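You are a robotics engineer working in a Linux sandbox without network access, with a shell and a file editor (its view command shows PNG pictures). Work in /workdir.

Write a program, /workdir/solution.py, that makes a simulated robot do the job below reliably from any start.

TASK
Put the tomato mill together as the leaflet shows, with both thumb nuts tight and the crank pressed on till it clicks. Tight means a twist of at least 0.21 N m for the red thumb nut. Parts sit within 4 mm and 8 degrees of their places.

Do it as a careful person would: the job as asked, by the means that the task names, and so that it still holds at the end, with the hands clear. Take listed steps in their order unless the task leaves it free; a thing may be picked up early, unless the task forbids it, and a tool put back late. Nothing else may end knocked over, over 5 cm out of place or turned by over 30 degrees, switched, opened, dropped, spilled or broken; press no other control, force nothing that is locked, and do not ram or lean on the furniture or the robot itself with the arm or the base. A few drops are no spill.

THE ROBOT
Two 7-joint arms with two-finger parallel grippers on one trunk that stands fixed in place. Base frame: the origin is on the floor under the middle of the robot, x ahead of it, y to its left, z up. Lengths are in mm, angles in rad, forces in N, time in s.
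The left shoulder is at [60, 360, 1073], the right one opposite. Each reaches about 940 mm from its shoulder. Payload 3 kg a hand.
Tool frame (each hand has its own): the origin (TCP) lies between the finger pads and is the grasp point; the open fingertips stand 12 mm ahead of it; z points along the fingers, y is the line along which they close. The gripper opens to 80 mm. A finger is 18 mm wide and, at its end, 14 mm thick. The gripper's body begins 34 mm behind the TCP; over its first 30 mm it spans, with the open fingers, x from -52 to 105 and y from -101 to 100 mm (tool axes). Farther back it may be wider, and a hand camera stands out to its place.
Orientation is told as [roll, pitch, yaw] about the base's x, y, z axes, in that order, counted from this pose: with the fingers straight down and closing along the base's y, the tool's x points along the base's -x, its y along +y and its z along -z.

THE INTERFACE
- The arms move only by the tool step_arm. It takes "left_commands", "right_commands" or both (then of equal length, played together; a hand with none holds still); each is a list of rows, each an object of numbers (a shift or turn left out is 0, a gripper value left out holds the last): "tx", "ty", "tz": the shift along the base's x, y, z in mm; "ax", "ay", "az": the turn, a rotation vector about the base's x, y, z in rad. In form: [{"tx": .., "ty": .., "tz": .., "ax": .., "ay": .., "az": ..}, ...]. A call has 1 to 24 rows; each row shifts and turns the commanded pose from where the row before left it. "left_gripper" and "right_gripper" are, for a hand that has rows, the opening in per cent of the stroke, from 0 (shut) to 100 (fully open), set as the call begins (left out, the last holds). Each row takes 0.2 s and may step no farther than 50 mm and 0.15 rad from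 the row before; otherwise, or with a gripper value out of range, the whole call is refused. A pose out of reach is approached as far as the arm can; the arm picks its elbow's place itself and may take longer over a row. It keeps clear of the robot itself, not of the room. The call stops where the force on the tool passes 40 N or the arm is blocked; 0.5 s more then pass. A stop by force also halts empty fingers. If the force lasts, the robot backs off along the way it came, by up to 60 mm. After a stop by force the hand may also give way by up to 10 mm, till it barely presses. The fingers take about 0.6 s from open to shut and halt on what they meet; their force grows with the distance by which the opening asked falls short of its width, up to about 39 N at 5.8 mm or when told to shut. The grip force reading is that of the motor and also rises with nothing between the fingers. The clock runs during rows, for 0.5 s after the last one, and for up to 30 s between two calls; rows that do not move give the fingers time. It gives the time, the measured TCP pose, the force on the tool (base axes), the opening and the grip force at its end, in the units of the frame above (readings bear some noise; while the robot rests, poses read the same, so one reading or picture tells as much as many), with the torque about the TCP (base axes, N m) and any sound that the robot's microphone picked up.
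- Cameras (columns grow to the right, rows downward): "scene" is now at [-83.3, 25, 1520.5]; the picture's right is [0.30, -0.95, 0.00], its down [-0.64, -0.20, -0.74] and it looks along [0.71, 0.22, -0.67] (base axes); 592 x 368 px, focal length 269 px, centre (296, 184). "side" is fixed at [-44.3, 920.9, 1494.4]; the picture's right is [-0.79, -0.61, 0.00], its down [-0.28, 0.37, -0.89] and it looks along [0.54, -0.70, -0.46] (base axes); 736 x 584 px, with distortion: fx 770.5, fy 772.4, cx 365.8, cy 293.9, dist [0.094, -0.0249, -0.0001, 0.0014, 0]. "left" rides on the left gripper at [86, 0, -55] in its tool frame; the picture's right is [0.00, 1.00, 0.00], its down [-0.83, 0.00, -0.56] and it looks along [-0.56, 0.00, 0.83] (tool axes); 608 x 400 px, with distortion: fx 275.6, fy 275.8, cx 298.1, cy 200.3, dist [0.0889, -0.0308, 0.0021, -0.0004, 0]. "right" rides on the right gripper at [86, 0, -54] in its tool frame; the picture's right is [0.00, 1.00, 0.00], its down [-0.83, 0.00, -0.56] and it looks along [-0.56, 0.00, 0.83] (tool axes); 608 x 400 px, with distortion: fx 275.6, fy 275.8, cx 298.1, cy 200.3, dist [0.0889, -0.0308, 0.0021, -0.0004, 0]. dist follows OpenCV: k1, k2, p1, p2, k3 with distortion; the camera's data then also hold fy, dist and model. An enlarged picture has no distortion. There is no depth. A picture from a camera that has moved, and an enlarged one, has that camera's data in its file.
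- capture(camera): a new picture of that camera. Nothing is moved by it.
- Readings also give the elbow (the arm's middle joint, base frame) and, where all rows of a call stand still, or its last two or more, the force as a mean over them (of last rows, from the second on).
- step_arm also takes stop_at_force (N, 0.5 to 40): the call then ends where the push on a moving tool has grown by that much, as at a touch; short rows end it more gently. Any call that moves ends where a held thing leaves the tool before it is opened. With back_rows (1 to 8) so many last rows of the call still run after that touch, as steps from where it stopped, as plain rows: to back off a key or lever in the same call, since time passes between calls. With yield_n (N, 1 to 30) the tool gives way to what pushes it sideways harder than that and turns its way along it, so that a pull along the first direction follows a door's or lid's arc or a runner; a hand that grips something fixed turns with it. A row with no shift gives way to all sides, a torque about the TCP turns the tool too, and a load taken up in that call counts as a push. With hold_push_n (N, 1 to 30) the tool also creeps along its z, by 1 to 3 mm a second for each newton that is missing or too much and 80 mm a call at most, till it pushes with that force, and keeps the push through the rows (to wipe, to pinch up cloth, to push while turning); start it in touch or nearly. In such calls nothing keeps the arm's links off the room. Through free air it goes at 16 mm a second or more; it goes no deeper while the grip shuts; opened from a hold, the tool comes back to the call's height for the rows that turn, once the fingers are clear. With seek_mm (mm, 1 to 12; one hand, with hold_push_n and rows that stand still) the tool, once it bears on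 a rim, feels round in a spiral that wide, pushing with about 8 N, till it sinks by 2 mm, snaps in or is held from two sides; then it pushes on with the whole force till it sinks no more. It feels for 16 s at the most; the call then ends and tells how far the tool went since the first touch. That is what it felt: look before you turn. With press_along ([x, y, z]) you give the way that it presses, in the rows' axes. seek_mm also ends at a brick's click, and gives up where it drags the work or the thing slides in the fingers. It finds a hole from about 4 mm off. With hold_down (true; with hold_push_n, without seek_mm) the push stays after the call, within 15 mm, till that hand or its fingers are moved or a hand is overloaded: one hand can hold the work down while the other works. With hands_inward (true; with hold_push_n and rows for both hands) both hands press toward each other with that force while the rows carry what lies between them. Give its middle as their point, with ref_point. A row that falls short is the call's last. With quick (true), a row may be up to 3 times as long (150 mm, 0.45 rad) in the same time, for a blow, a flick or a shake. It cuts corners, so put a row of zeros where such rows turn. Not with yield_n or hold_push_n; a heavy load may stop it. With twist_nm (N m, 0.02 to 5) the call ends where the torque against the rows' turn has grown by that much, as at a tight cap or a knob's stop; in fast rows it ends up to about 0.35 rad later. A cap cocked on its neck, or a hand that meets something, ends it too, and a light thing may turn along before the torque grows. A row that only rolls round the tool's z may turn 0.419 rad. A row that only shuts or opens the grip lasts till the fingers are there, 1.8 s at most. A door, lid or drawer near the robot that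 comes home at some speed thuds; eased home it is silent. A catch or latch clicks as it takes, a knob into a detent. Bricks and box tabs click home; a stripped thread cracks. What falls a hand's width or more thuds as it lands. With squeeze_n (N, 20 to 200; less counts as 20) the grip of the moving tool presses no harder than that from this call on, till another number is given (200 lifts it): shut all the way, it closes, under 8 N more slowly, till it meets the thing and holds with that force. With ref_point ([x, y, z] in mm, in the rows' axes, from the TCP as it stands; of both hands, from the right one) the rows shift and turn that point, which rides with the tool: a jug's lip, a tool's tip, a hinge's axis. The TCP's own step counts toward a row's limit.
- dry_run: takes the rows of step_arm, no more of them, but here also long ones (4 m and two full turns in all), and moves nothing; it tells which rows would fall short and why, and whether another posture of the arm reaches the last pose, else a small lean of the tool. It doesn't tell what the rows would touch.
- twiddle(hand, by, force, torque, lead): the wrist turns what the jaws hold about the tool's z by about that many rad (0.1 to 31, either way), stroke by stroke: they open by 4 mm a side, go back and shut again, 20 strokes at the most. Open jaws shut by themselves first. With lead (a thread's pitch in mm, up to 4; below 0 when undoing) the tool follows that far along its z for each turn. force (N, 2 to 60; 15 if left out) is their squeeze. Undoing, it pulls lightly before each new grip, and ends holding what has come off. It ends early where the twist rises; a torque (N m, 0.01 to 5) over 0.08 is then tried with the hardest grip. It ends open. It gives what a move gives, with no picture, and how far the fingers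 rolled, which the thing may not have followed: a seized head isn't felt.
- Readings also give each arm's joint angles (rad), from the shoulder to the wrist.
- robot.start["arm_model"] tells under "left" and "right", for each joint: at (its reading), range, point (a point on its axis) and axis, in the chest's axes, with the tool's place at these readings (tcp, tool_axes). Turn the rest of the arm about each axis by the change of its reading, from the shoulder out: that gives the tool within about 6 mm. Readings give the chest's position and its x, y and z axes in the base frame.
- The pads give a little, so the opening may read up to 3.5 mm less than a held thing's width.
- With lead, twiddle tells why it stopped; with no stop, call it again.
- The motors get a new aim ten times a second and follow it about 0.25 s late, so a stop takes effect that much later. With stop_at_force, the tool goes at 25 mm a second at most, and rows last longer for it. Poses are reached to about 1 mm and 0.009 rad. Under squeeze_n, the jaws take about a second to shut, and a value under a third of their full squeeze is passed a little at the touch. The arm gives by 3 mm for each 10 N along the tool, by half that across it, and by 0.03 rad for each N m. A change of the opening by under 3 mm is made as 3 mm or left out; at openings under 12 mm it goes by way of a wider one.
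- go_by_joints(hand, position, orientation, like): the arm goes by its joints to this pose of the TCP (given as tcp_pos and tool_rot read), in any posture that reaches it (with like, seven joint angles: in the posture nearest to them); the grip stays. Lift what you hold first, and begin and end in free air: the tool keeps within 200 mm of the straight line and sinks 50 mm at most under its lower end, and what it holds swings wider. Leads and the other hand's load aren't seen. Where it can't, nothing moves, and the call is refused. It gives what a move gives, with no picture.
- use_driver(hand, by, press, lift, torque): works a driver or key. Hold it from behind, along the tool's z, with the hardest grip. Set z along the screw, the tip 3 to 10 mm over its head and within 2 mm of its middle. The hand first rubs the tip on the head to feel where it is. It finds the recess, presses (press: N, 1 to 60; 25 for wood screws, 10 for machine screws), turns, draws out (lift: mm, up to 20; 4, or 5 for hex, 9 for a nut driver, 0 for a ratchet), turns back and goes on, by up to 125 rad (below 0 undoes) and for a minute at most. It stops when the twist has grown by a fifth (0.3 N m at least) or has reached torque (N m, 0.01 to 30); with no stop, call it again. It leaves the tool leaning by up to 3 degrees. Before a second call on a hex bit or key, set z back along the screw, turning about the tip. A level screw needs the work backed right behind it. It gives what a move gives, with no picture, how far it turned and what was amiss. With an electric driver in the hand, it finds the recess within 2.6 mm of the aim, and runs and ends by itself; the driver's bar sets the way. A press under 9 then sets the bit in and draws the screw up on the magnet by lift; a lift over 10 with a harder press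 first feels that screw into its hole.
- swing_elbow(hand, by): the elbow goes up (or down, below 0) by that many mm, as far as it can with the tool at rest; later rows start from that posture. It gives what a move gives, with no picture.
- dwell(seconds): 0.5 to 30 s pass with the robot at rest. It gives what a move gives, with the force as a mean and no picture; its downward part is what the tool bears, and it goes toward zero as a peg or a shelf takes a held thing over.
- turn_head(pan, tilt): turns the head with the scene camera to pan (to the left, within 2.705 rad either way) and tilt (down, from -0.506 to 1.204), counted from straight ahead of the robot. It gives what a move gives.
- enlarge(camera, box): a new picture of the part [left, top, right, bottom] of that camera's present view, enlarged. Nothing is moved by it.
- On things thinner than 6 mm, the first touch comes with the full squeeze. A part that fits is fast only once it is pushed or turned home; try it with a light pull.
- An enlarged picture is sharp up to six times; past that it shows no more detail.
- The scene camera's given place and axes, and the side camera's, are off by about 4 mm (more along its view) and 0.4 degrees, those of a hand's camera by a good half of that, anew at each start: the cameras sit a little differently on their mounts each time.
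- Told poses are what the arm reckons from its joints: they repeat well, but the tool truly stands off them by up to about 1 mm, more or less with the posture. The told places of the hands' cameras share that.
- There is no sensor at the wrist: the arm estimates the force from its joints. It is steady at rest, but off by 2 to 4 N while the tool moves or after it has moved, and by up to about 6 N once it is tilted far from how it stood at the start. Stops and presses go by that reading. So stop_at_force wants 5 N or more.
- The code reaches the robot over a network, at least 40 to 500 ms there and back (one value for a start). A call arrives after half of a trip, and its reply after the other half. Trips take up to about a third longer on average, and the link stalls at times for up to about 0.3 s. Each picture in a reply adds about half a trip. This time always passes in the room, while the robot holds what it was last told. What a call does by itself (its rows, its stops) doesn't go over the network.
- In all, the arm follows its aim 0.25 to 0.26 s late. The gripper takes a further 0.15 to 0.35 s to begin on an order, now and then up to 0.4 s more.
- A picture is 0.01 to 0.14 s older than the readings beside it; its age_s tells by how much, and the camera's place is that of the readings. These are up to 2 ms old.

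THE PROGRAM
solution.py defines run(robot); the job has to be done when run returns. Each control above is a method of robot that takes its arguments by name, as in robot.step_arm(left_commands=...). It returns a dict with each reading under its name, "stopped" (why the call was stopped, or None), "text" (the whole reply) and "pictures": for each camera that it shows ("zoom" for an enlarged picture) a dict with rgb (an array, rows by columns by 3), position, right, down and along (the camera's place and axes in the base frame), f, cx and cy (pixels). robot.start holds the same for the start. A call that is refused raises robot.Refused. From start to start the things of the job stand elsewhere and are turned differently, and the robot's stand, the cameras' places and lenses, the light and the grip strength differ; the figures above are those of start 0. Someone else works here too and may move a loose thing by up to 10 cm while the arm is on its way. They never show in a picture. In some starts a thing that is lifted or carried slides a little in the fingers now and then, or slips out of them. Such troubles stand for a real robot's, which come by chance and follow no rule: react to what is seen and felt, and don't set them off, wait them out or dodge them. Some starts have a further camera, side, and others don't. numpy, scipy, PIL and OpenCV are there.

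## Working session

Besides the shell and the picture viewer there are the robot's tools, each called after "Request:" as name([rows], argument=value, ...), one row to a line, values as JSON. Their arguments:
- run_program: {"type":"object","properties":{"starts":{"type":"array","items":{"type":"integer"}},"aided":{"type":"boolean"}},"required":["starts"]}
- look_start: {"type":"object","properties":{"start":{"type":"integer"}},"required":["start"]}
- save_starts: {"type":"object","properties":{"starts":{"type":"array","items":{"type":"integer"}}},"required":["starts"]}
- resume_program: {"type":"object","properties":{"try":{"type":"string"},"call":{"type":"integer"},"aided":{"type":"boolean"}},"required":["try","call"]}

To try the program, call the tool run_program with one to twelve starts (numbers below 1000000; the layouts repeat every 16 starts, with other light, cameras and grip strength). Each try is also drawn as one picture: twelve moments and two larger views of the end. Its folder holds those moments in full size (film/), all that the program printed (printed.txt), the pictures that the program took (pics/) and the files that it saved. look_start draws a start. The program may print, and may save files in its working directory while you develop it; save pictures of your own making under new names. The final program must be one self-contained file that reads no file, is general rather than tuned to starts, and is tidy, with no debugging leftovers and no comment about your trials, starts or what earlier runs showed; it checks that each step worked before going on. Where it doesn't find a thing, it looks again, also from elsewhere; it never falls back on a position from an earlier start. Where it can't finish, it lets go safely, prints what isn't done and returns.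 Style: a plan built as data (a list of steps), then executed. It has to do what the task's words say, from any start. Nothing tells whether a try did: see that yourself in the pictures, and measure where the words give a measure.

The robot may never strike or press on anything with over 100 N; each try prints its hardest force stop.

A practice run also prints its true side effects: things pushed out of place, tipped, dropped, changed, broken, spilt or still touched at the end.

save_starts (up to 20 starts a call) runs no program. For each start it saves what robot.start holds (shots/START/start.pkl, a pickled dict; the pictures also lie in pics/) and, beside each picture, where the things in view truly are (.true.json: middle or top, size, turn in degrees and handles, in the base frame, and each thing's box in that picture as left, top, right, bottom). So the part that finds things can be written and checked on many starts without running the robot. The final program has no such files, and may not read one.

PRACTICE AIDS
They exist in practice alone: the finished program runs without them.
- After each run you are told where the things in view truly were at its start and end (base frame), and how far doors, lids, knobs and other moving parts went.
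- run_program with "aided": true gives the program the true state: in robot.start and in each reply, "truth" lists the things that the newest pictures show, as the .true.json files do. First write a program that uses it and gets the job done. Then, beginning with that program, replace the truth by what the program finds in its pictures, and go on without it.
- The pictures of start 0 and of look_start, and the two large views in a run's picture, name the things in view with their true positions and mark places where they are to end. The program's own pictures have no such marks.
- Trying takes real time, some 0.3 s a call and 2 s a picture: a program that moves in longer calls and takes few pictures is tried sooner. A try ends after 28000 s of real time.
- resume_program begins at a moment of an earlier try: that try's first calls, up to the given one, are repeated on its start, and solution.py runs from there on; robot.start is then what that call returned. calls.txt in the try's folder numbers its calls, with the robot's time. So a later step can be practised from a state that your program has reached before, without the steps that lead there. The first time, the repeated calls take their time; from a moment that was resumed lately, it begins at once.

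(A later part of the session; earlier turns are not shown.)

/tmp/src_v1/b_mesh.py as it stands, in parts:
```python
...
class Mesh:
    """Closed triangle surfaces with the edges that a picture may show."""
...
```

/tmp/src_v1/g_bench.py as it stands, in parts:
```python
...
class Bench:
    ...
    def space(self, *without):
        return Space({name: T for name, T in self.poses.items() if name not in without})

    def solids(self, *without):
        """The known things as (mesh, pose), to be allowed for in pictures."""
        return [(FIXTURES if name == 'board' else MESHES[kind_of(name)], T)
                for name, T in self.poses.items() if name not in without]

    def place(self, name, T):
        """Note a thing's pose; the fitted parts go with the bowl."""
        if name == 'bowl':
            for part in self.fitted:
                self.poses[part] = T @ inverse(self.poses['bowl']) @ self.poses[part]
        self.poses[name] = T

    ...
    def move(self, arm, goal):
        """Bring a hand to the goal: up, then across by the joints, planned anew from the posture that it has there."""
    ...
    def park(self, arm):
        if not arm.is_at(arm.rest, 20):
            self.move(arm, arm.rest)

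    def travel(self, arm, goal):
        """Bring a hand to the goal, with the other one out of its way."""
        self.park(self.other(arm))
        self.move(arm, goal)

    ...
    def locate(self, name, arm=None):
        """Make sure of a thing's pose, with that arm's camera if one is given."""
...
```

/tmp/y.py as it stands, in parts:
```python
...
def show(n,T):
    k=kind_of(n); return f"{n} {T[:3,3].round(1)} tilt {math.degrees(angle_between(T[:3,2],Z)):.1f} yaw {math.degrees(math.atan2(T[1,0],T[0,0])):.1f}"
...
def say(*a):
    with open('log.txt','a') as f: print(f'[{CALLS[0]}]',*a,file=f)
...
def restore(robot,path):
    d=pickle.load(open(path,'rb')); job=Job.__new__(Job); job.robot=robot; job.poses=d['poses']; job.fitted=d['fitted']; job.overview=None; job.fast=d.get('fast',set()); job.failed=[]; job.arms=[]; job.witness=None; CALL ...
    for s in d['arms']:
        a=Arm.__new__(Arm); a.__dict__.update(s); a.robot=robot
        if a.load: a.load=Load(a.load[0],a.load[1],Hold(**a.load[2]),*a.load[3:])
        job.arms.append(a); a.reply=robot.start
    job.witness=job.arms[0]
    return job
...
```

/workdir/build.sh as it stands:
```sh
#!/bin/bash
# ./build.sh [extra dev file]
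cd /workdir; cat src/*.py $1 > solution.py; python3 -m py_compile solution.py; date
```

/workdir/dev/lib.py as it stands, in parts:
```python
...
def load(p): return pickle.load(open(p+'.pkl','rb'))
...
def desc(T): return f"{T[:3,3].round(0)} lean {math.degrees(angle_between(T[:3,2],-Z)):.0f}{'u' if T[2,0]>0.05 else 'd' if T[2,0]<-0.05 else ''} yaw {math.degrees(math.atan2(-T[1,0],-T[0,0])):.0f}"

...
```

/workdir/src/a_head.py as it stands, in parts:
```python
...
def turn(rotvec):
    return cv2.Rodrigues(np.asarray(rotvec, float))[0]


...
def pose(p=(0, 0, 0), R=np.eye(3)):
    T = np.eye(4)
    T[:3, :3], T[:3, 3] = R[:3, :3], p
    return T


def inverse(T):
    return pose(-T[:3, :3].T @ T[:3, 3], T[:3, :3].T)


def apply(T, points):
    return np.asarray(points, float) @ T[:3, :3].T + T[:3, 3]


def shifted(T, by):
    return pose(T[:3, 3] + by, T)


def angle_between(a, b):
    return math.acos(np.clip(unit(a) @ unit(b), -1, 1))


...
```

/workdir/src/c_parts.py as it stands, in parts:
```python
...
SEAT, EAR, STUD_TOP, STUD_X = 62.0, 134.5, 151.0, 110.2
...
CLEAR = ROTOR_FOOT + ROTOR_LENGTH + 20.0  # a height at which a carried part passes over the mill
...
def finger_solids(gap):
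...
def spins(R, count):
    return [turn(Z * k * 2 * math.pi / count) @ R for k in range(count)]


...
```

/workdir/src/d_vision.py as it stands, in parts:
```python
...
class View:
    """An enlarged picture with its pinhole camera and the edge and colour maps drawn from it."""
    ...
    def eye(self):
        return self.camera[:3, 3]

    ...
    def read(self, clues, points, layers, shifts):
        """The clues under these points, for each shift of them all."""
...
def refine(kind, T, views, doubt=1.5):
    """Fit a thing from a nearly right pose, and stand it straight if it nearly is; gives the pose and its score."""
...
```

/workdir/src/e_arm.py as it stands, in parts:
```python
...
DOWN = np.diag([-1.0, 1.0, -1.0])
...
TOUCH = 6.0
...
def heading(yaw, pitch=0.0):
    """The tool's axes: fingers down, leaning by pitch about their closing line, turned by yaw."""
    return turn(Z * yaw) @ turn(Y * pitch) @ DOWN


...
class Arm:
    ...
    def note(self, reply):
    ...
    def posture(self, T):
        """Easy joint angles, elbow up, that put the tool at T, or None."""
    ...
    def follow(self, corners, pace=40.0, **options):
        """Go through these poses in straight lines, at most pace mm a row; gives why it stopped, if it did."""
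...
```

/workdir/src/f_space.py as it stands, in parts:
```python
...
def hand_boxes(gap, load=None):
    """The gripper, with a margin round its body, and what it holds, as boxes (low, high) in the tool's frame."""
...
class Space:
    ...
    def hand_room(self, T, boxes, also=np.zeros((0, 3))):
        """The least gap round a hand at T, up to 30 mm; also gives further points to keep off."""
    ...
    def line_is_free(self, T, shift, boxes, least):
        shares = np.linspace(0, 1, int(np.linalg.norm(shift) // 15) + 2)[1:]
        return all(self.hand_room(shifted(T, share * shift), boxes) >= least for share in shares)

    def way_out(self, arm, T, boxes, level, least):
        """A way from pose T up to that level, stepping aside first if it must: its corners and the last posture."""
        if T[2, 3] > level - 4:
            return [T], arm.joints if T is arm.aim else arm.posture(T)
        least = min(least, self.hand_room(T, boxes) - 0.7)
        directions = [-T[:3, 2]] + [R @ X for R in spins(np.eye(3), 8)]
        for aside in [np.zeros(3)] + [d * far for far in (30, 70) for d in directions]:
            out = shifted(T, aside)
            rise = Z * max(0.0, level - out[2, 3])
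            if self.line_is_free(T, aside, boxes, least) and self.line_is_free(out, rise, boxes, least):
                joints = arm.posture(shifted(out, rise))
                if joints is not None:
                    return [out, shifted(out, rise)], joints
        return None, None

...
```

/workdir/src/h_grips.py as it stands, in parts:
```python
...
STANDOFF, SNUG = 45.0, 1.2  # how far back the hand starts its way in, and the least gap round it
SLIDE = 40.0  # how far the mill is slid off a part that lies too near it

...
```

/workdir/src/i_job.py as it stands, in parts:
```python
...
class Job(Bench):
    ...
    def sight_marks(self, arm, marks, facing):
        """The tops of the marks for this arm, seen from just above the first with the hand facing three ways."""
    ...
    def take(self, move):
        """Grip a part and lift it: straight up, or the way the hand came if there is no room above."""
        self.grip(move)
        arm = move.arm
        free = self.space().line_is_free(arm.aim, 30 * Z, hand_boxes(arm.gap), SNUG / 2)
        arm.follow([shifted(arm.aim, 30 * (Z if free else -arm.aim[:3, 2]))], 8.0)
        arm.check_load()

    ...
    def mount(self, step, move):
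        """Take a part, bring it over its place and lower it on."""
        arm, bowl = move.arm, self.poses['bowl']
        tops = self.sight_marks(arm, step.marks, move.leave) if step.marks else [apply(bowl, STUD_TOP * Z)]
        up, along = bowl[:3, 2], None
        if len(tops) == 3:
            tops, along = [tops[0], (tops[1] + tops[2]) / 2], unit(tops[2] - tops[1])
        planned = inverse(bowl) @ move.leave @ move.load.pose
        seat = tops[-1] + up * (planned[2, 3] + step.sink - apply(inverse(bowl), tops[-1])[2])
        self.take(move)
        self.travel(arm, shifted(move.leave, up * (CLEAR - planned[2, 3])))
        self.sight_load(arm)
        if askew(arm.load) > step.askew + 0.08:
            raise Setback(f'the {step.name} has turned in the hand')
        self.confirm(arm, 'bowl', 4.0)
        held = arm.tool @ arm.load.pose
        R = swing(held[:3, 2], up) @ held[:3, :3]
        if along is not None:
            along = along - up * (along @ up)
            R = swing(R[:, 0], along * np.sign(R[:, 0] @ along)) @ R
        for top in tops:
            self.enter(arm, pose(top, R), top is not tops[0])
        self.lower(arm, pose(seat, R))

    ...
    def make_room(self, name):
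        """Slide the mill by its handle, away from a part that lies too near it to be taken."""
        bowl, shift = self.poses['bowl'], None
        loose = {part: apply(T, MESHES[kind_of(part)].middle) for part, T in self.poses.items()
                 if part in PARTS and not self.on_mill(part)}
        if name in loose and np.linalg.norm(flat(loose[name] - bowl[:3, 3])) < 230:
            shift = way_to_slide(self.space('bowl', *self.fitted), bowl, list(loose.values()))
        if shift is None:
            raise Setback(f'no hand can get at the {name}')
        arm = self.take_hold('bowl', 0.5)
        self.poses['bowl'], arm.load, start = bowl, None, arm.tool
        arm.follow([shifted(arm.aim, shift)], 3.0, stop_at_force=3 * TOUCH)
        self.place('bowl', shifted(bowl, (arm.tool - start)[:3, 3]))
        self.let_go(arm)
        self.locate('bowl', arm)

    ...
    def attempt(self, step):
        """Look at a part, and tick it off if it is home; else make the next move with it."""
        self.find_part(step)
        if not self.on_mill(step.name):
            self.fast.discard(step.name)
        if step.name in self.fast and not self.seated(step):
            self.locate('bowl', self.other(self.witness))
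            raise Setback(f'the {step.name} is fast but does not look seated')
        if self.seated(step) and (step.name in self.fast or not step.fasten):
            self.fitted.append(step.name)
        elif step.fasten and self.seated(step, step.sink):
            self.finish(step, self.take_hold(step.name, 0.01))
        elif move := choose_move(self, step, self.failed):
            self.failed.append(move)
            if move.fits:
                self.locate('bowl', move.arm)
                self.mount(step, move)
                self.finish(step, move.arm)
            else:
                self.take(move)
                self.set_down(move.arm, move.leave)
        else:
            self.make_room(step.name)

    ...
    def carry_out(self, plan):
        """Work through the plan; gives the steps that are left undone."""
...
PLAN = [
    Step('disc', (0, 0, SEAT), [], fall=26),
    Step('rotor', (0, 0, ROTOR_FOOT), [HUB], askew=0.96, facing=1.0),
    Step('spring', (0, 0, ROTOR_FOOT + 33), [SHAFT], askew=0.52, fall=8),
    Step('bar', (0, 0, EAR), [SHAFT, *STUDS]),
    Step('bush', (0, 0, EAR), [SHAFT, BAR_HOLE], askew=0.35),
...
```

```bash
cd /workdir; cut -c1-220 runs/053_start348/log.txt | head -80; grep -n "" runs/053_start348/all.txt | awk -F'[: ]' '$2>=490 && $2<=520' | cut -c1-230
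```

```text
[424] STEP bush
[431]   id 0.03 bush [562.5 181.  752.8] tilt 83.5 yaw -14.3
[482]   id 0.80 bush [513.8 148.8 753.7] tilt 0.0 yaw 153.9
[482] NO MOVE bush 14.6s
[488]    confirm 0.85 n1 d [-0.36 -0.81  0.14] r [0.01 0.01 0.02]
[496]    * step_arm ['stop_at_force'] left [386.3, 19.3, 876.3] F [-4.4, -0.9, 1.9] M [-0.26, 0.1, 0.21] gap 21.8 {'stopped': 'the force on the tool changed by as much as was asked; the commanded pose now lies on the '}
[506]   id 0.71 bowl [529.7  23.8 754.1] tilt 0.4 yaw -87.5
[506] STEP bush
[513]   id 0.80 bush [513.8 148.7 753.9] tilt 0.0 yaw 153.0
[513] NO MOVE bush 14.8s
[519]    confirm 0.82 n1 d [-0.55  0.71  0.13] r [-0.01  0.01 -0.02]
[527]    * step_arm ['stop_at_force'] left [386.1, 15.7, 876.6] F [-3.6, -0.4, 2.1] M [-0.4, -0.41, 0.0] gap 21.4 {'stopped': 'the force on the tool changed by as much as was asked; the commanded pose now lies on the '}
[537]   id 0.73 bowl [529.4  22.9 754.3] tilt 0.3 yaw -86.9
[537] STEP bush
[544]   id 0.81 bush [513.7 148.8 754. ] tilt 0.0 yaw 153.0
[544] NO MOVE bush 15.0s
[550]    confirm 0.84 n1 d [-0.31  0.17  0.1 ] r [-0.01  0.01 -0.04]
[568]   id 0.65 bowl [526.9  -1.2 752.2] tilt 0.8 yaw -81.9
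[568] STEP bush
[575]   id 0.79 bush [513.9 149.  753.7] tilt 0.0 yaw 151.4
[575] MOVE bush left c1.1 ask 20 [514. 149. 772.] lean 20d yaw -105 -> FIT [528.  -3. 905.] lean 19d yaw -83 2.1s
[582]   id 0.68 bowl [528.3  -1.5 753.8] tilt 0.4 yaw -81.2
[597]    mark 0.61 n1 d [-0.75  1.02  1.04] r [ 0.19  0.04 -0.  ]
[597]    mark 0.79 n1 d [0.16 1.3  0.96] r [ 0.21  0.02 -0.  ]
[597]    mark 0.80 n1 d [-0.22  0.88  0.33] r [-0.01  0.05 -0.  ]
[597]    TOP rotor [528.08   1.31 921.04] d [-0.24  1.09  0.53]
[597]    mark 0.84 n1 d [-2.12  0.86  2.62] r [-0.1  -0.03 -0.  ]
[597]    mark 0.91 n1 d [2.71 1.7  3.37] r [ 0.01 -0.09  0.01]
[597]    mark 0.96 n1 d [-0.49  4.92  5.24] r [-0.    0.02  0.01]
[597]    TOP bar [527.29   0.29 894.14] d [-0.04  0.98 -0.14]
[603]    confirm 0.90 n1 d [-0.11  0.21  0.84] r [ 0.03  0.   -0.48]
[616]    sight_load 0.80 n1 d [-0.01 -0.04 -0.12] r [ 0.13 -0.12 -0.05]
[616]    sight_load 0.81 n1 d [-0.32 -0.03  0.08] r [ 0.12  0.01 -0.05]
[618]    confirm 0.80 n1 d [-1.57 -1.31 -0.02] r [-0.01  0.    0.  ]
[626]    * step_arm ['stop_at_force'] left [527.2, 0.8, 908.6] F [0.5, 3.4, 1.6] M [-0.1, 0.01, 0.12] gap 22.6 {'stopped': 'the force on the tool changed by as much as was asked; the commanded pose now lies on the '}
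[628]    * step_arm ['stop_at_force'] left [528.1, 1.1, 908.8] F [0.4, 1.5, 2.4] M [-0.09, -0.01, -0.02] gap 22.6 {'stopped': 'the force on the tool changed by as much as was asked; the commanded pose now lies on the '}
[630]    * step_arm ['stop_at_force'] left [528.2, 1.3, 908.6] F [-0.9, 1.1, 3.1] M [-0.09, -0.11, 0.05] gap 22.6 {'stopped': 'the force on the tool changed by as much as was asked; the commanded pose now lies on the '}
[632]    * step_arm ['stop_at_force'] left [526.4, 1.2, 908.7] F [-0.1, 2.2, 2.7] M [-0.18, -0.19, -0.04] gap 22.6 {'stopped': 'the force on the tool changed by as much as was asked; the commanded pose now lies on the '}
[634]    * step_arm ['stop_at_force'] left [526.1, 0.4, 908.7] F [0.6, 1.4, 3.5] M [0.14, -0.13, 0.01] gap 22.6 {'stopped': 'the force on the tool changed by as much as was asked; the commanded pose now lies on the '}
[636]    * step_arm ['stop_at_force'] left [527.5, -0.4, 908.8] F [-0.9, 0.8, 3.9] M [0.19, -0.08, 0.14] gap 22.6 {'stopped': 'the force on the tool changed by as much as was asked; the commanded pose now lies on the '}
[638]    * step_arm ['stop_at_force'] left [529.3, 0.1, 908.7] F [-0.8, 1.7, 3.0] M [-0.11, -0.03, 0.04] gap 22.6 {'stopped': 'the force on the tool changed by as much as was asked; the commanded pose now lies on the '}
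[640]    * step_arm ['stop_at_force'] left [529.1, 2.0, 908.6] F [0.0, 1.2, 3.2] M [-0.06, 0.01, 0.0] gap 22.6 {'stopped': 'the force on the tool changed by as much as was asked; the commanded pose now lies on the '}
[642]    * step_arm ['stop_at_force'] left [527.8, 2.6, 908.9] F [-1.0, 0.3, 2.1] M [-0.09, -0.26, 0.06] gap 22.6 {'stopped': 'the force on the tool changed by as much as was asked; the commanded pose now lies on the '}
[644]    * step_arm ['stop_at_force'] left [526.0, 2.2, 908.9] F [-0.8, 0.9, 2.8] M [-0.04, -0.08, 0.02] gap 22.6 {'stopped': 'the force on the tool changed by as much as was asked; the commanded pose now lies on the '}
[646]    * step_arm ['stop_at_force'] left [525.5, 2.2, 908.8] F [2.6, -0.2, 4.1] M [0.2, -0.03, 0.02] gap 22.6 {'stopped': 'the force on the tool changed by as much as was asked; the commanded pose now lies on the '}
[648]    * step_arm ['stop_at_force'] left [525.8, -0.7, 908.6] F [3.1, 3.3, 2.9] M [-0.05, -0.08, 0.02] gap 22.6 {'stopped': 'the force on the tool changed by as much as was asked; the commanded pose now lies on the '}
[652]    * step_arm ['stop_at_force'] left [527.4, -1.6, 908.6] F [0.6, 1.5, 2.6] M [-0.04, -0.08, 0.11] gap 22.6 {'stopped': 'the force on the tool changed by as much as was asked; the commanded pose now lies on the '}
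[652] SETBACK Setback('the bush does not go down')
[656]    * step_arm ['stop_at_force'] left [420.2, 266.7, 772.8] F [0.0, 2.6, 1.9] M [-0.17, 0.03, 0.34] gap 22.6 {'stopped': 'the force on the tool changed by as much as was asked; the commanded pose now lies on the '}
[656]    release bush [-281.6  -66.1    2.8] tilt 0.3 yaw 158.0 F [0.0, 2.6, 1.9] gap 22.6
[666]   id 0.71 bowl [528.2  -1.5 753.8] tilt 0.4 yaw -81.2
[666] STEP bush
[673]   id 0.84 bush [419.5 266.7 754.4] tilt 0.0 yaw 76.0
[673] MOVE bush left c0.5 ask 0 [420. 267. 773.] lean 0 yaw -165 -> FIT [528.  -0. 907.] lean 0 yaw -82 0.6s
[680]   id 0.71 bowl [528.1  -1.2 754. ] tilt 0.2 yaw -81.3
[695]    mark 0.64 n1 d [-1.31  0.6   0.8 ] r [ 0.1   0.02 -0.  ]
[695]    mark 0.78 n1 d [-0.54  0.73  0.88] r [0.14 0.02 0.  ]
[695]    mark 0.78 n1 d [-1.03  0.31  0.37] r [-0.01  0.04 -0.  ]
[695]    TOP rotor [527.34   0.62 921.22] d [-1.01  0.56  0.51]
[695]    mark 0.87 n1 d [-3.02 -0.92  3.36] r [0.04 0.1  0.  ]
[695]    mark 0.89 n1 d [ 2.13 -0.15  3.16] r [ 0.05 -0.05  0.  ]
[695]    mark 0.94 n1 d [-1.05  3.22  5.36] r [-0.02  0.05 -0.  ]
[695]    TOP bar [526.87  -1.56 894.35] d [-0.45 -0.81 -0.13]
[701]    confirm 0.90 n1 d [0.27 0.2  0.6 ] r [ 0.03  0.04 -0.11]
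[711]    sight_load 0.85 n1 d [-0.09 -0.04  0.24] r [0.11 0.11 0.02]
[711]    sight_load 0.85 n1 d [-0.09 -0.05  0.24] r [ 0.1   0.15 -0.  ]
[713]    confirm 0.73 n1 d [-1.5  -1.32 -0.38] r [ 0.01 -0.03 -0.01]
[725]    * step_arm ['stop_at_force'] left [527.4, -1.7, 914.1] F [0.5, 1.9, 2.2] M [-0.26, 0.1, -0.01] gap 23.0 {'stopped': 'the force on the tool changed by as much as was asked; the commanded pose now lies on the '}
[727]    * step_arm ['stop_at_force'] left [528.8, -2.5, 914.0] F [0.4, 2.0, 0.7] M [-0.09, 0.04, 0.03] gap 23.0 {'stopped': 'the force on the tool changed by as much as was asked; the commanded pose now lies on the '}
[729]    release bush [  0.6  -0.8 135.7] tilt 0.2 yaw -120.5 F [0.8, 2.2, 3.9] gap 23.0
[731] STEP bush
[738]   id 0.72 bush [527.5  -0.6 889. ] tilt 0.0 yaw 159.1
[738] FITTED bush [-0.1 -0.6  0.5] tilt 0.2 yaw -119.5
[738] done ['disc', 'rotor', 'spring', 'bar', 'bush'] bowl [528.1  -1.2 754. ] tilt 0.2 yaw -81.3
16:490 step_arm left 1 [-0.   0.5  0.1] {} [387.6, 29.7, 898.3] [-0.005, -0.002, -3.138] F [0.5, 0.4, 1.6] gap 37.8 elbow [133.0, 289.9, 1383.9] None 
17:491 step_arm left 1 [-0.   0.1  0.1] {} [387.9, 30.3, 898.5] [0.002, 0.005, 3.138] F [0.6, 0.7, 2.6] gap 37.8 elbow [131.9, 291.0, 1384.0] None 
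18:492 step_arm left 1 [-0.3 -0.4 -0. ] {} [387.7, 30.0, 898.5] [0.002, 0.005, 3.138] F [0.1, 0.6, 2.8] gap 37.8 elbow [131.9, 291.0, 1384.0] None 
19:493 step_arm left 1 [-0.1 -0.1 -0. ] {} [386.8, 30.0, 898.3] [0.002, -0.004, -3.134] F [0.8, 1.3, 3.3] gap 37.8 elbow [131.9, 291.0, 1384.0] None 
20:494 step_arm left 8 [  0.   0. -22.] {'stop_at_force': 6.0} [386.9, 29.6, 876.4] [0.002, -0.004, -3.136] F [1.8, 2.8, 2.0] gap 37.8 elbow [146.0, 280.8, 1378.1] None 
21:495 step_arm left 5 [0 0 0] {'left_gripper': 0.0} [386.9, 29.6, 876.4] [0.002, -0.004, -3.138] F [1.6, 3.4, 2.3] gap 21.4 elbow [146.0, 280.8, 1378.1] None 
22:496 step_arm left 14 [  0. -40.   0.] {'stop_at_force': 18.0} [386.3, 19.3, 876.3] [-0.004, -0.005, -3.114] F [-4.4, -0.9, 1.9] gap 21.8 elbow [148.9, 276.0, 1376.0] stopped in row 6 (left hand): the force on the tool changed b
23:497 step_arm left 5 [0 0 0] {'left_gripper': 40.99999999999999} [386.8, 20.1, 876.4] [-0.004, -0.003, -3.136] F [-1.0, 0.8, 1.5] gap 32.8 elbow [149.1, 277.1, 1376.0] None 
24:498 step_arm left 4 [ 0.2 -0.2 45. ] {} [387.2, 20.1, 921.6] [-0.004, -0.003, -3.136] F [-0.3, 0.8, 2.1] gap 32.8 elbow [122.1, 296.9, 1387.1] None 
25:499 step_arm left 2 [ 0.   0.  55.7] {} [387.3, 19.8, 976.8] [-0.004, -0.003, -3.136] F [-0.7, -0.1, 0.1] gap 32.8 elbow [93.9, 318.1, 1395.1] None 
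26:500 go_by_joints left 0 [0 0 0] {} [543.2, 71.5, 1049.2] [0.0, -0.002, -2.258] F [-0.3, 1.7, 0.8] gap 32.8 elbow [149.0, 308.0, 1383.2] None 
27:501 step_arm left 5 [0 0 0] {'left_gripper': 100.0} [543.4, 71.9, 1049.3] [0.002, -0.002, -2.26] F [-0.2, 1.7, 0.9] gap 80.0 elbow [149.0, 308.0, 1383.2] None 
28:504 go_by_joints left 0 [0 0 0] {} [447.4, 61.9, 1049.1] [0.004, -0.002, -0.656] F [0.5, 0.9, 1.5] gap 80.0 elbow [82.9, 332.9, 1398.0] None 
29:507 go_by_joints left 0 [0 0 0] {} [489.4, 177.3, 976.4] [0.002, -0.002, -0.834] F [1.2, 0.5, 1.9] gap 80.0 elbow [104.0, 341.0, 1396.0] None 
30:508 step_arm left 2 [  0.    0.  -48.3] {} [488.6, 177.1, 929.1] [0.0, -0.002, -0.836] F [-1.1, 1.6, 1.3] gap 80.0 elbow [132.0, 329.1, 1389.9] None 
31:511 go_by_joints left 0 [0 0 0] {} [517.1, 152.1, 932.3] [0.0, 0.253, 0.768] F [-0.1, -0.1, 1.8] gap 80.0 elbow [172.1, 316.1, 1377.1] None 
32:514 step_arm left 5 [0 0 0] {'left_gripper': 47.24999999999999} [517.2, 152.1, 932.4] [0.0, 0.253, 0.766] F [-0.2, -0.1, 2.0] gap 37.8 elbow [172.1, 316.1, 1377.1] None 
33:515 step_arm left 2 [ 0.   0.  44.1] {} [516.9, 151.9, 976.6] [0.0, 0.252, 0.766] F [0.2, 1.3, 1.0] gap 37.8 elbow [149.9, 326.1, 1385.0] None 
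34:516 go_by_joints left 0 [0 0 0] {} [388.0, 18.3, 976.6] [-0.004, -0.002, -3.1] F [-0.6, 1.6, 1.1] gap 37.8 elbow [93.8, 317.0, 1395.1] None 
35:517 step_arm left 2 [  0.    0.  -55.4] {} [387.7, 18.1, 921.1] [-0.004, -0.002, -3.098] F [-0.6, 1.5, 1.5] gap 37.8 elbow [124.0, 295.9, 1387.0] None 
36:520 step_arm left 5 [ -0.5   0.7 -22.9] {'stop_at_force': 6.0} [387.9, 18.5, 898.8] [-0.004, -0.002, -3.098] F [-0.8, 0.6, 1.8] gap 37.8 elbow [137.1, 286.9, 1382.1] None 
```

View /workdir/runs/053_start348/film.png

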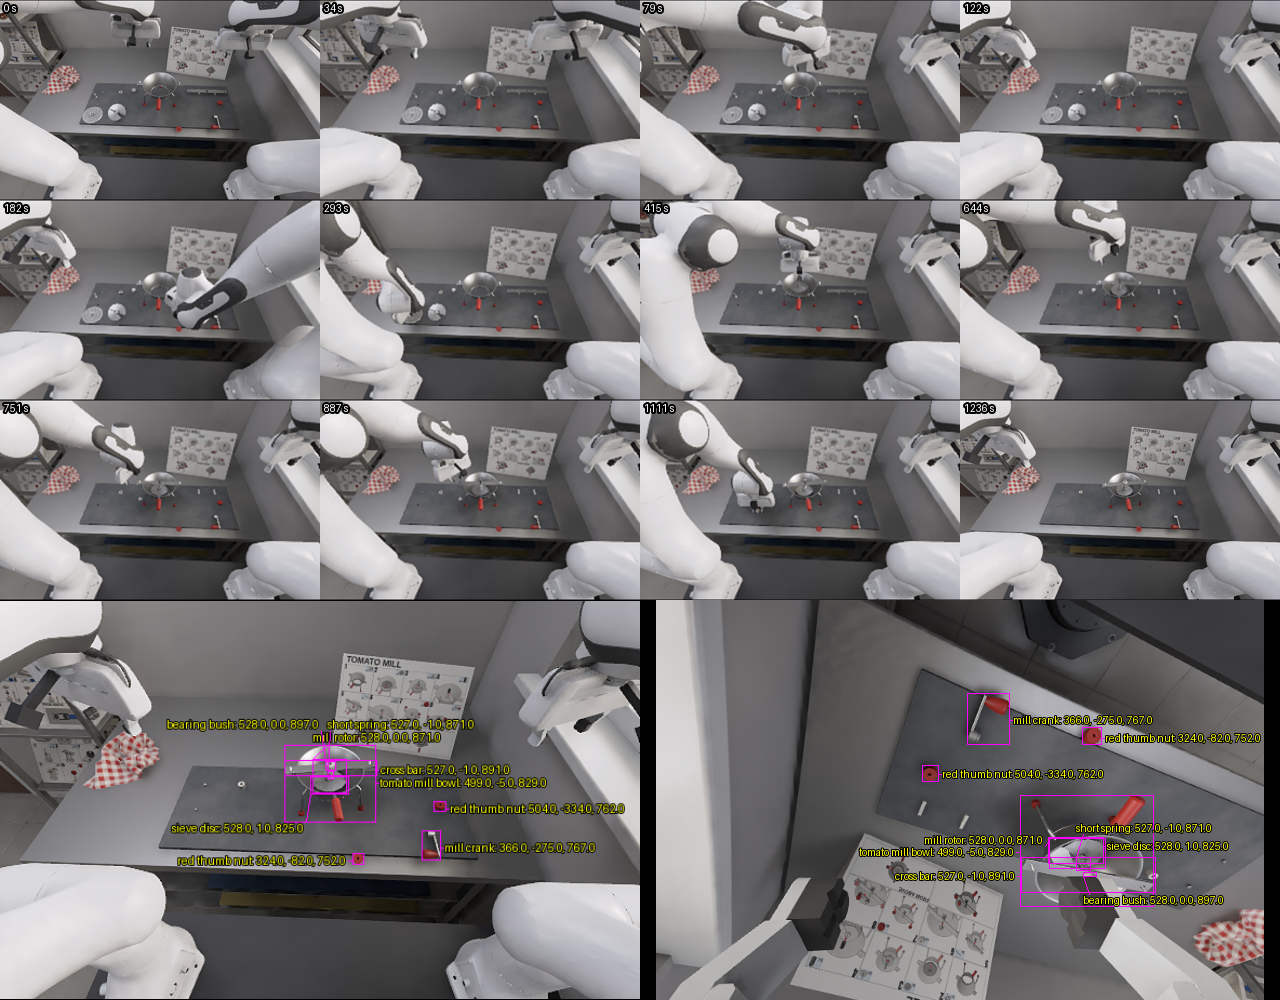

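```bash
cd /workdir && python3 - <<'E'
def sub(path,a,b):
    s=open(path).read(); assert s.count(a)==1,(path,a,s.count(a)); open(path,'w').write(s.replace(a,b))
sub('src/i_job.py','''        arm, bowl = move.arm, self.poses['bowl']
        tops = self.sight_marks(arm, step.marks, move.leave) if step.marks else [apply(bowl, STUD_TOP * Z)]
''','''        arm, planned = move.arm, inverse(self.poses['bowl']) @ move.leave
        self.locate('bowl', arm)
        bowl, height = self.poses['bowl'], (planned @ move.load.pose)[2, 3]
        tops = self.sight_marks(arm, step.marks, bowl @ planned) if step.marks else [apply(bowl, STUD_TOP * Z)]
''')
sub('src/i_job.py','''        planned = inverse(bowl) @ move.leave @ move.load.pose
        seat = tops[-1] + up * (planned[2, 3] + step.sink - apply(inverse(bowl), tops[-1])[2])
        self.take(move)
        self.travel(arm, shifted(move.leave, up * (CLEAR - planned[2, 3])))
''','''        seat = tops[-1] + up * (height + step.sink - apply(inverse(bowl), tops[-1])[2])
        self.take(move)
        self.travel(arm, bowl @ shifted(planned, (CLEAR - height) * Z))
''')
sub('src/i_job.py','''                self.locate('bowl', move.arm)
                self.mount(step, move)
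''','''                self.mount(step, move)
''')
sub('src/i_job.py',"arm.follow([shifted(arm.aim, shift)], 3.0, stop_at_force=3 * TOUCH)","arm.follow([shifted(arm.aim, shift)], 2.0)")
E
cat > /tmp/x.py <<'E'
def _run(robot):
    r=robot.dwell(seconds=0.5); job=restore(robot,'/workdir/runs/052_start348/cp_424_bush.pkl')
    for a in job.arms:
        a.note(r); a.aim=a.tool
    job.poses['bush']=pose((514,149,754))
    job.carry_out(PLAN[4:5])
    say('done',job.fitted,show('bowl',job.poses['bowl']))
    b0=job.poses['bowl']
    for k in range(2):
        job.poses['second nut']=pose(job.poses['bowl'][:3,3]+(0,150,0)); job.make_room('second nut'); say('slid',show('bowl',job.poses['bowl']))
    for a in job.arms: job.park(a)
E
cat dev/x_log.py /tmp/x.py > /tmp/y.py; ./build.sh /tmp/y.py
```

```text
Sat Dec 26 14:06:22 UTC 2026
```

Request:
resume_program(try="048_start348", call=526)

```text
start 348: the program ran to its end; ended at 1103 s after 213 calls; force stops 1, the hardest at 40 N; side effects: none; picture: runs/054_start348/film.png
truly, at the start (base frame, mm): tomato mill bowl middle [501.0, 30.0, 829.0], turned -90.0 degrees; sieve disc middle [394.0, 410.0, 763.0], turned 13.0 degrees; mill rotor middle [395.0, 275.0, 800.0], turned -108.0 degrees; short spring middle [528.0, 432.0, 771.0], turned 42.0 degrees; cross bar middle [595.0, -270.0, 764.0], turned -90.0 degrees; bearing bush middle [587.0, 199.0, 761.0], turned -36.0 degrees; red thumb nut middle [324.0, -82.0, 752.0], turned -22.0 degrees; red thumb nut middle [504.0, -334.0, 762.0], turned 8.0 degrees; mill crank middle [366.0, -275.0, 767.0], turned -177.0 degrees; grey prep board middle [495.0, 30.0, 754.0], turned -90.0 degrees
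truly, at the end (base frame, mm): tomato mill bowl middle [494.0, -48.0, 829.0], turned -72.0 degrees; sieve disc middle [521.0, -38.0, 825.0], turned 85.0 degrees; mill rotor middle [522.0, -38.0, 871.0], turned -70.0 degrees; short spring middle [521.0, -36.0, 871.0], turned 94.0 degrees; cross bar middle [521.0, -39.0, 891.0], turned -72.0 degrees; bearing bush middle [521.0, -38.0, 896.0], turned -24.0 degrees; red thumb nut middle [324.0, -82.0, 752.0], turned -22.0 degrees; red thumb nut middle [504.0, -334.0, 762.0], turned 8.0 degrees; mill crank middle [366.0, -275.0, 767.0], turned -177.0 degrees
bush: the left hand did not get there (stopped in row 5 (left hand): the force on the tool passed its limit at 40 N (the readings are from after the stop); the commanded pose is now the measured one)
end cpu 41 MB 155
```

```bash
cd /workdir; cut -c1-220 runs/054_start348/log.txt | head -80; grep -n "step_arm left 20\|passed" runs/054_start348/all.txt | cut -c1-230;  grep -B6 -A4 "passed" runs/054_start348/all.txt | cut -c1-230
```

```text
[424] STEP bush
[430]   id 0.81 bush [513.7 148.8 754. ] tilt 0.0 yaw -1.4
[430] NO MOVE bush 16.0s
[436]    confirm 0.90 n1 d [-0.46 -0.81  0.15] r [0.   0.01 0.  ]
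[454]   id 0.63 bowl [528.    5.9 752.4] tilt 0.8 yaw -84.9
[454] STEP bush
[461]   id 0.81 bush [513.8 149.  753.8] tilt 0.0 yaw -3.2
[461] MOVE bush left c1.3 ask 20 [514. 149. 772.] lean 20d yaw -90 -> FIT [530.   4. 905.] lean 19d yaw -82 2.4s
[468]   id 0.69 bowl [529.2   6.5 754. ] tilt 0.3 yaw -83.9
[483]    mark 0.69 n1 d [-0.15  0.92  0.66] r [0.13 0.04 0.  ]
[483]    mark 0.78 n1 d [0.57 1.13 0.73] r [ 0.09 -0.   -0.  ]
[483]    mark 0.80 n1 d [0.15 0.95 0.21] r [0.   0.03 0.  ]
[483]    TOP rotor [529.29   8.69 920.96] d [0.15 0.98 0.27]
[483]    mark 0.87 n1 d [-2.    0.52  2.84] r [-0.06  0.08 -0.01]
[483]    mark 0.91 n1 d [2.99 1.55 3.07] r [ 0.01 -0.07 -0.  ]
[483]    mark 0.96 n1 d [-0.36  4.87  5.1 ] r [-0.02  0.02 -0.  ]
[483]    TOP bar [528.47   7.75 894.05] d [ 0.34  0.8  -0.41]
[487]    * step_arm [] left [514.0, 163.5, 834.7] F [-1.6, 1.9, 6.7] M [-0.09, -0.21, -0.01] gap 39.8 {'stopped': 'the force on the tool passed its limit at 40 N (the readings are from after the stop); the', 'stops so fa
[487] SETBACK Setback('the left hand did not get there (stopped in row 5 (left hand): the force on the tool passed its limit at 40 N (the readings are from after the stop); the commanded pose is now the measured one)')
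[495]   id 0.73 bowl [529.5   6.7 754.3] tilt 0.3 yaw -83.9
[495] STEP bush
[502]   id 0.81 bush [513.7 148.8 754. ] tilt 0.0 yaw -6.1
[502] MOVE bush left c2.8 ask 30 [514. 149. 774.] lean 30d yaw -135 -> relay t0 [420. 267. 775.] lean 30d yaw 180 8.0s
[508]    confirm 0.87 n1 d [0.54 0.6  0.43] r [0.01 0.11 0.03]
[517]    release bush [-269.7  -80.9    1.4] tilt 0.2 yaw 32.6 F [0.2, 1.3, -0.6] gap 22.6
[519] STEP bush
[526]   id 0.82 bush [419.5 266.2 753.9] tilt 0.0 yaw -51.5
[526] MOVE bush left c0.7 ask 0 [420. 266. 772.] lean 0 yaw -135 -> FIT [529.   7. 907.] lean 0 yaw -92 0.5s
[533]   id 0.72 bowl [529.5   6.8 754.5] tilt 0.2 yaw -83.9
[548]    mark 0.72 n1 d [-0.82  0.91  0.38] r [ 0.02  0.03 -0.  ]
[548]    mark 0.81 n1 d [0.02 0.94 0.49] r [ 0.14 -0.03 -0.  ]
[548]    mark 0.78 n1 d [-0.57  0.96 -0.04] r [0.   0.14 0.  ]
[548]    TOP rotor [528.84   8.54 921.13] d [-0.52  0.9  -0.04]
[548]    mark 0.86 n1 d [-2.31 -0.44  2.65] r [ 0.01  0.04 -0.01]
[548]    mark 0.90 n1 d [ 2.95 -0.54  3.06] r [-0.02 -0.04 -0.01]
[548]    mark 0.95 n1 d [0.23 3.46 5.02] r [-0.02  0.01 -0.  ]
[548]    TOP bar [528.46   6.24 894.35] d [ 0.08 -0.69 -0.59]
[554]    confirm 0.90 n1 d [0.26 0.42 0.74] r [-0.18  0.15 -0.03]
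[567]    sight_load 0.87 n1 d [-0.06 -0.04 -0.14] r [ 0.17 -0.03  0.  ]
[567]    sight_load 0.88 n1 d [-0.05 -0.05 -0.15] r [0.1  0.01 0.  ]
[569]    confirm 0.72 n1 d [-0.45  0.16 -0.15] r [-0.01  0.02 -0.  ]
[581]    release bush [  0.9  -0.2 135.2] tilt 0.1 yaw 75.0 F [-1.8, 2.1, 3.6] gap 23.0
[583] STEP bush
[590]   id 0.69 bush [528.9   7.4 889.2] tilt 0.0 yaw -7.9
[590] FITTED bush [-0.3 -0.2  0.3] tilt 0.2 yaw 76.0
[590] done ['disc', 'rotor', 'spring', 'bar', 'bush'] bowl [529.5   6.8 754.5] tilt 0.2 yaw -83.9
[596]    confirm 0.83 n1 d [-0.32  0.6   0.11] r [-0.02 -0.   -0.06]
[614]   id 0.68 bowl [525.8 -14.2 754.3] tilt 0.1 yaw -77.7
[614] slid bowl [525.8 -14.2 754.3] tilt 0.1 yaw -77.7
[618]    confirm 0.59 n1 d [ 0.71 -0.07 -0.  ] r [0.01 0.01 0.  ]
[635]   id 0.69 bowl [520.4 -39.  754.1] tilt 0.3 yaw -72.1
[635] slid bowl [520.4 -39.  754.1] tilt 0.3 yaw -72.1
14:444 step_arm left 20 [  0. -40.   0.] {} [387.0, -7.2, 876.3] [-0.002, -0.009, -3.114] F [-1.6, 5.6, 1.2] gap 22.6 elbow [158.1, 265.0, 1370.1] None 
33:487 step_arm left 5 [   0.     0.  -162.4] {} [514.0, 163.5, 834.7] [0.0, -0.354, -1.574] F [-1.6, 1.9, 6.7] gap 39.8 elbow [218.0, 305.0, 1354.0] stopped in row 5 (left hand): the force on the tool passed its limit at 40 N (th
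469 go_by_joints left 0 [0 0 0] {} [528.7, 6.7, 952.3] [0.001, -0.002, 0.091] F [0.5, 2.2, 1.6] gap 79.6 elbow [190.9, 269.0, 1357.9] None 
474 go_by_joints left 0 [0 0 0] {} [529.0, 7.2, 952.9] [-0.002, 0.003, -2.908] F [-1.4, 0.5, 3.8] gap 79.6 elbow [195.1, 274.9, 1358.0] None 
479 go_by_joints left 0 [0 0 0] {} [528.8, 7.4, 952.6] [-0.002, 0.0, -1.407] F [0.7, 3.0, 1.1] gap 79.6 elbow [192.0, 270.1, 1357.9] None 
484 step_arm left 5 [0 0 0] {'left_gripper': 50.0} [528.9, 7.5, 952.7] [-0.002, 0.0, -1.408] F [0.7, 2.9, 1.1] gap 39.8 elbow [192.0, 270.1, 1357.9] None 
485 step_arm left 1 [ 0.   0.  24.3] {} [528.7, 7.6, 976.4] [-0.002, 0.0, -1.408] F [-1.7, 0.1, 1.1] gap 39.8 elbow [183.0, 276.0, 1362.9] None 
486 go_by_joints left 0 [0 0 0] {} [513.6, 164.5, 976.8] [0.0, -0.351, -1.572] F [0.9, 1.5, 2.6] gap 39.8 elbow [119.1, 338.0, 1392.9] None 
487 step_arm left 5 [   0.     0.  -162.4] {} [514.0, 163.5, 834.7] [0.0, -0.354, -1.574] F [-1.6, 1.9, 6.7] gap 39.8 elbow [218.0, 305.0, 1354.0] stopped in row 5 (left hand): the force on the tool passed its limit at 40 N (the r
488 step_arm left 4 [  0.    0.  142.3] {} [513.9, 163.3, 977.0] [-0.004, -0.351, -1.572] F [0.6, -0.8, 0.5] gap 39.8 elbow [119.0, 338.0, 1392.8] None 
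489 go_by_joints left 0 [0 0 0] {} [543.6, 53.9, 1049.9] [0.0, -0.004, -2.281] F [-0.2, 0.1, 1.6] gap 39.8 elbow [156.9, 304.0, 1379.9] None 
490 step_arm left 5 [0 0 0] {'left_gripper': 100.0} [543.7, 54.0, 1049.9] [-0.002, -0.002, -2.283] F [0.5, 0.9, 1.5] gap 79.6 elbow [156.9, 304.0, 1379.9] None 
493 go_by_joints left 0 [0 0 0] {} [447.8, 46.1, 1050.3] [-0.003, 0.0, -0.682] F [2.2, 2.6, 1.0] gap 79.6 elbow [92.1, 329.0, 1396.9] None 
```

View /workdir/runs/054_start348/film.png

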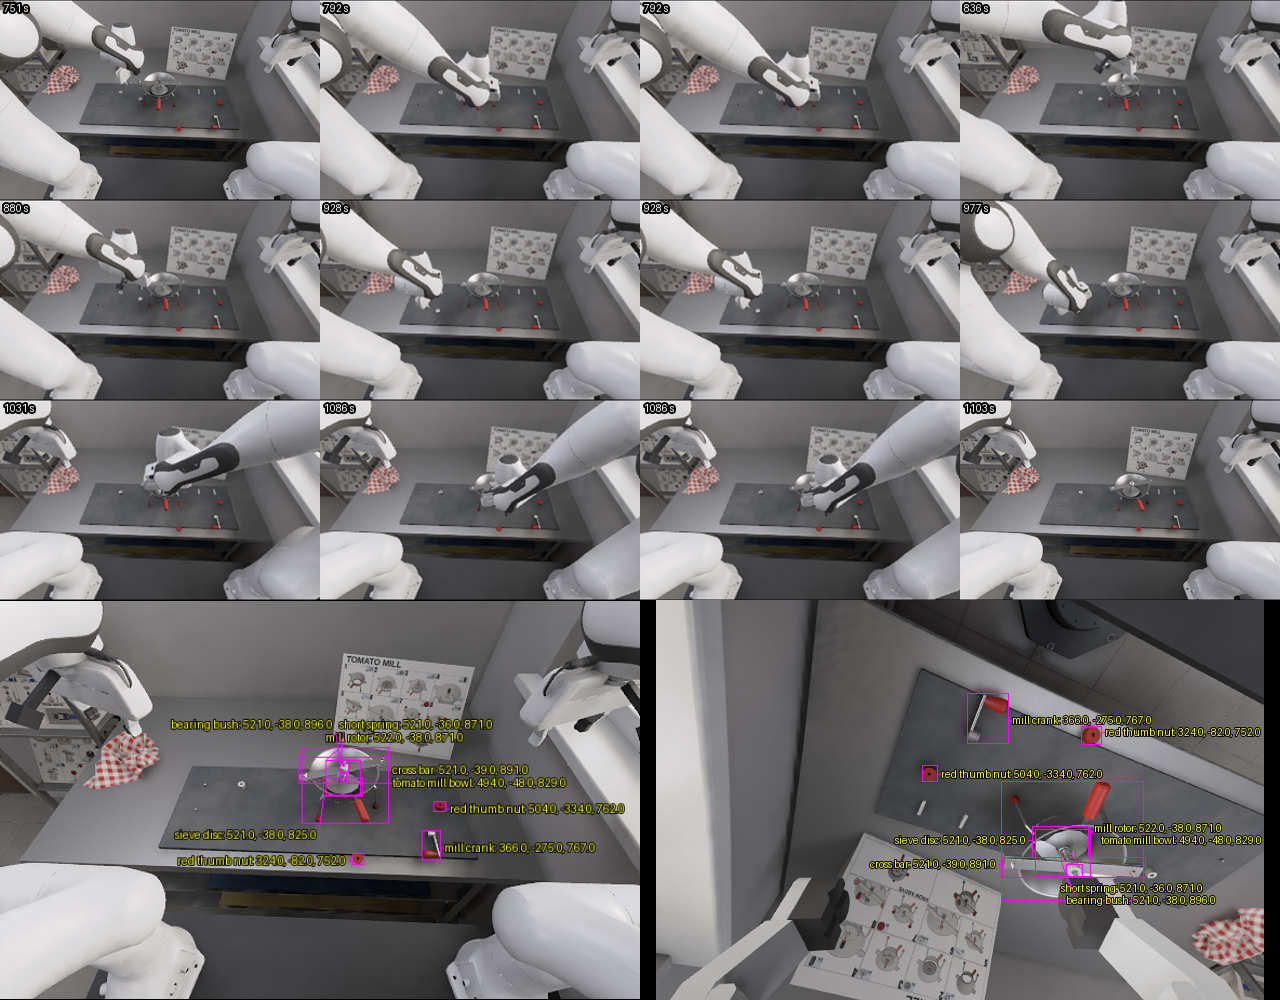

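```bash
cd /workdir; python3 - <<'E'
def sub(path,a,b):
    s=open(path).read(); assert s.count(a)==1,(path,a,s.count(a)); open(path,'w').write(s.replace(a,b))
sub('src/f_space.py',"int(np.linalg.norm(shift) // 15) + 2)[1:]","int(np.linalg.norm(shift) // 8) + 2)[1:]")
sub('src/f_space.py','''        """A way from pose T up to that level, stepping aside first if it must: its corners and the last posture."""
''','''        """A way from pose T up to that level, stepping aside first if it must: its corners and the last posture.

        A hand that is in touch already, as with a part on its shaft, may stay so if there is no other way."""
''')
sub('src/f_space.py','''        least = min(least, self.hand_room(T, boxes) - 0.7)
        directions = [-T[:3, 2]] + [R @ X for R in spins(np.eye(3), 8)]
        for aside in [np.zeros(3)] + [d * far for far in (30, 70) for d in directions]:
            out = shifted(T, aside)
            rise = Z * max(0.0, level - out[2, 3])
            if self.line_is_free(T, aside, boxes, least) and self.line_is_free(out, rise, boxes, least):
''','''        room = self.hand_room(T, boxes)
        gaps = [np.clip(room - 0.7, 0.1, least)] + [room - 0.7] * int(room < 0.1 and T is arm.aim)
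        directions = [-T[:3, 2]] + [R @ X for R in spins(np.eye(3), 8)]
        for gap, aside in itertools.product(gaps, [np.zeros(3)] + [d * far for far in (30, 70) for d in directions]):
            out = shifted(T, aside)
            rise = Z * max(0.0, level - out[2, 3])
            if self.line_is_free(T, aside, boxes, gap) and self.line_is_free(out, rise, boxes, gap):
''')
sub('src/h_grips.py',"SLIDE = 40.0","SLIDE = 50.0")
E
ls runs/054_start348/pics | head -30 | tr '\n' ' '; head -12 runs/054_start348/dw.txt | cut -c1-100; ls runs/054_start348/*.pkl
```

```text
579_zoom.json 579_zoom.png 583_zoom.json 583_zoom.png 586_zoom.json 586_zoom.png 592_zoom.json 592_zoom.png 608_zoom.json 608_zoom.png 611_zoom.json 611_zoom.png 615_zoom.json 615_zoom.png 618_zoom.json 618_zoom.png 622_zoom.json 622_zoom.png 626_zoom.json 626_zoom.png 629_zoom.json 629_zoom.png 631_zoom.json 631_zoom.png 634_zoom.json 634_zoom.png 636_zoom.json 636_zoom.png 639_zoom.json 639_zoom.png 1 {'left': ([531.8, 181.7, 926.7], [-0.005, 0.002, -2.033], 79.6), 'right': ([320.5, -359.8, 1193.7]
426 {'left': ([531.5, 182.7, 928.6], [0.007, -0.002, -2.042], 79.6), 'right': ([320.1, -359.7, 1192.
429 {'left': ([479.8, 165.7, 929.2], [0.002, -0.004, -0.435], 79.6), 'right': ([320.1, -359.8, 1192.
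435 {'left': ([387.5, 31.5, 921.7], [0.0, 0.002, -3.14], 37.8), 'right': ([320.1, -359.8, 1192.6], [
450 {'left': ([544.8, 43.3, 1049.9], [0.0, -0.004, -2.297], 79.6), 'right': ([320.1, -359.8, 1192.6]
453 {'left': ([448.7, 36.1, 1049.7], [0.0, 0.0, -0.695], 79.6), 'right': ([320.1, -359.8, 1192.6], [
457 {'left': ([479.3, 165.0, 928.8], [0.0, -0.002, -0.434], 79.6), 'right': ([320.1, -359.8, 1192.6]
460 {'left': ([531.0, 181.7, 929.2], [0.0, 0.0, -2.035], 79.6), 'right': ([320.1, -359.7, 1192.6], [
464 {'left': ([543.5, 52.9, 1049.0], [-0.004, 0.0, -2.283], 79.6), 'right': ([320.1, -359.7, 1192.6]
467 {'left': ([447.3, 45.0, 1049.0], [-0.003, -0.002, -0.682], 79.6), 'right': ([320.1, -359.7, 1192
470 {'left': ([528.6, 6.8, 952.5], [0.002, -0.002, 0.087], 79.6), 'right': ([320.1, -359.8, 1192.6],
472 {'left': ([528.6, 6.8, 952.5], [0.002, -0.002, 0.087], 79.6), 'right': ([320.1, -359.8, 1192.6],
runs/054_start348/cp_424_bush.pkl
runs/054_start348/cp_454_bush.pkl
runs/054_start348/cp_495_bush.pkl
runs/054_start348/cp_519_bush.pkl
runs/054_start348/cp_583_bush.pkl
```

```bash
cd /workdir && python3 - <<'E'
def sub(path,a,b):
    s=open(path).read(); assert s.count(a)==1,(path,a,s.count(a)); open(path,'w').write(s.replace(a,b))
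sub('src/f_space.py',"int(room < 0.1 and T is arm.aim)","int(room < 0.1 and (T is arm.aim or bool(arm.load)))")
sub('src/f_space.py',"A hand that is in touch already, as with a part on its shaft, may stay so if there is no other way.","A hand that starts in touch, or a load that is, as on its shaft, may stay so if there is no other way.")
E
cat > /tmp/m7.py <<'E'
import sys; sys.path.insert(0,'/workdir/dev')
from lib import *
D='/workdir/runs/054_start348/'
job=restore(D+'cp_454_bush.pkl'); arm=job.arms[0]
dw={int(l.split()[0]):eval(l.split(' ',1)[1]) for l in open(D+'dw.txt')}
def view(n,c):
    p=json.load(open(f'{D}pics/{n}_zoom.json')); p['rgb']=cv2.imread(f'{D}pics/{n}_zoom.png')[:,:,::-1]
    pos,rot,gap=dw[c]['left']; tool=pose(pos,Rotation.from_euler('xyz',rot).as_matrix()@DOWN); print(p['position'],apply(tool,arm.mount[:3,3]))
    return View(p,tool,arm.mount,[(Mesh(*finger_solids(gap)),tool)])
show=lambda T:f"{T[:3,3].round(1)} tilt {math.degrees(angle_between(T[:3,2],Z)):.1f} yaw {math.degrees(math.atan2(T[1,0],T[0,0])):.1f}"
vs=[view(608,450),view(611,453)]
for v in vs: v.hidden_by=v.hand+job.solids('bowl')
T=job.poses['bowl']; print(show(T))
for k in range(3): T,s=refine('bowl',T,vs); print(show(T),s)
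job.place('bowl',pose((529.2,6.5,754.0),turn(Z*math.radians(-83.9))))
goal=pose((513.8,149,772),heading(-math.pi/2,math.radians(-20)))@pose(-45*Z); print(desc(goal)); sp=job.space(); arm.gap=39.8
print(sp.hand_room(goal,hand_boxes(39.8)), [round(sp.hand_room(shifted(goal,Z*k),hand_boxes(39.8)),1) for k in range(0,60,5)])
w,q=sp.way_out(arm,goal,hand_boxes(39.8),977,15); print(w and [desc(T) for T in w])
E
python3 /tmp/m7.py
```

```text
[601.0, 106.3, 1105.2] [ 598.07  104.15 1099.32]
[381.9, 90.0, 1105.0] [ 386.37   87.32 1099.45]
[528.    5.9 752.4] tilt 0.8 yaw -84.9
[529.2   6.8 754.3] tilt 0.1 yaw -84.0 0.6930308613194704
[529.1   6.8 754.4] tilt 0.1 yaw -84.0 0.6906180919171313
[529.1   6.8 754.4] tilt 0.1 yaw -84.0 0.6875352264467846
[514. 164. 814.] lean 20d yaw -90
0.24611058222957638 [0.2, 0.0, 0.0, 0.0, 0.0, 0.0, 0.0, 1.2, 5.9, 8.2, 11.5, 15.5]
['[514. 175. 842.] lean 20d yaw -90', '[514. 175. 977.] lean 20d yaw -90']
```

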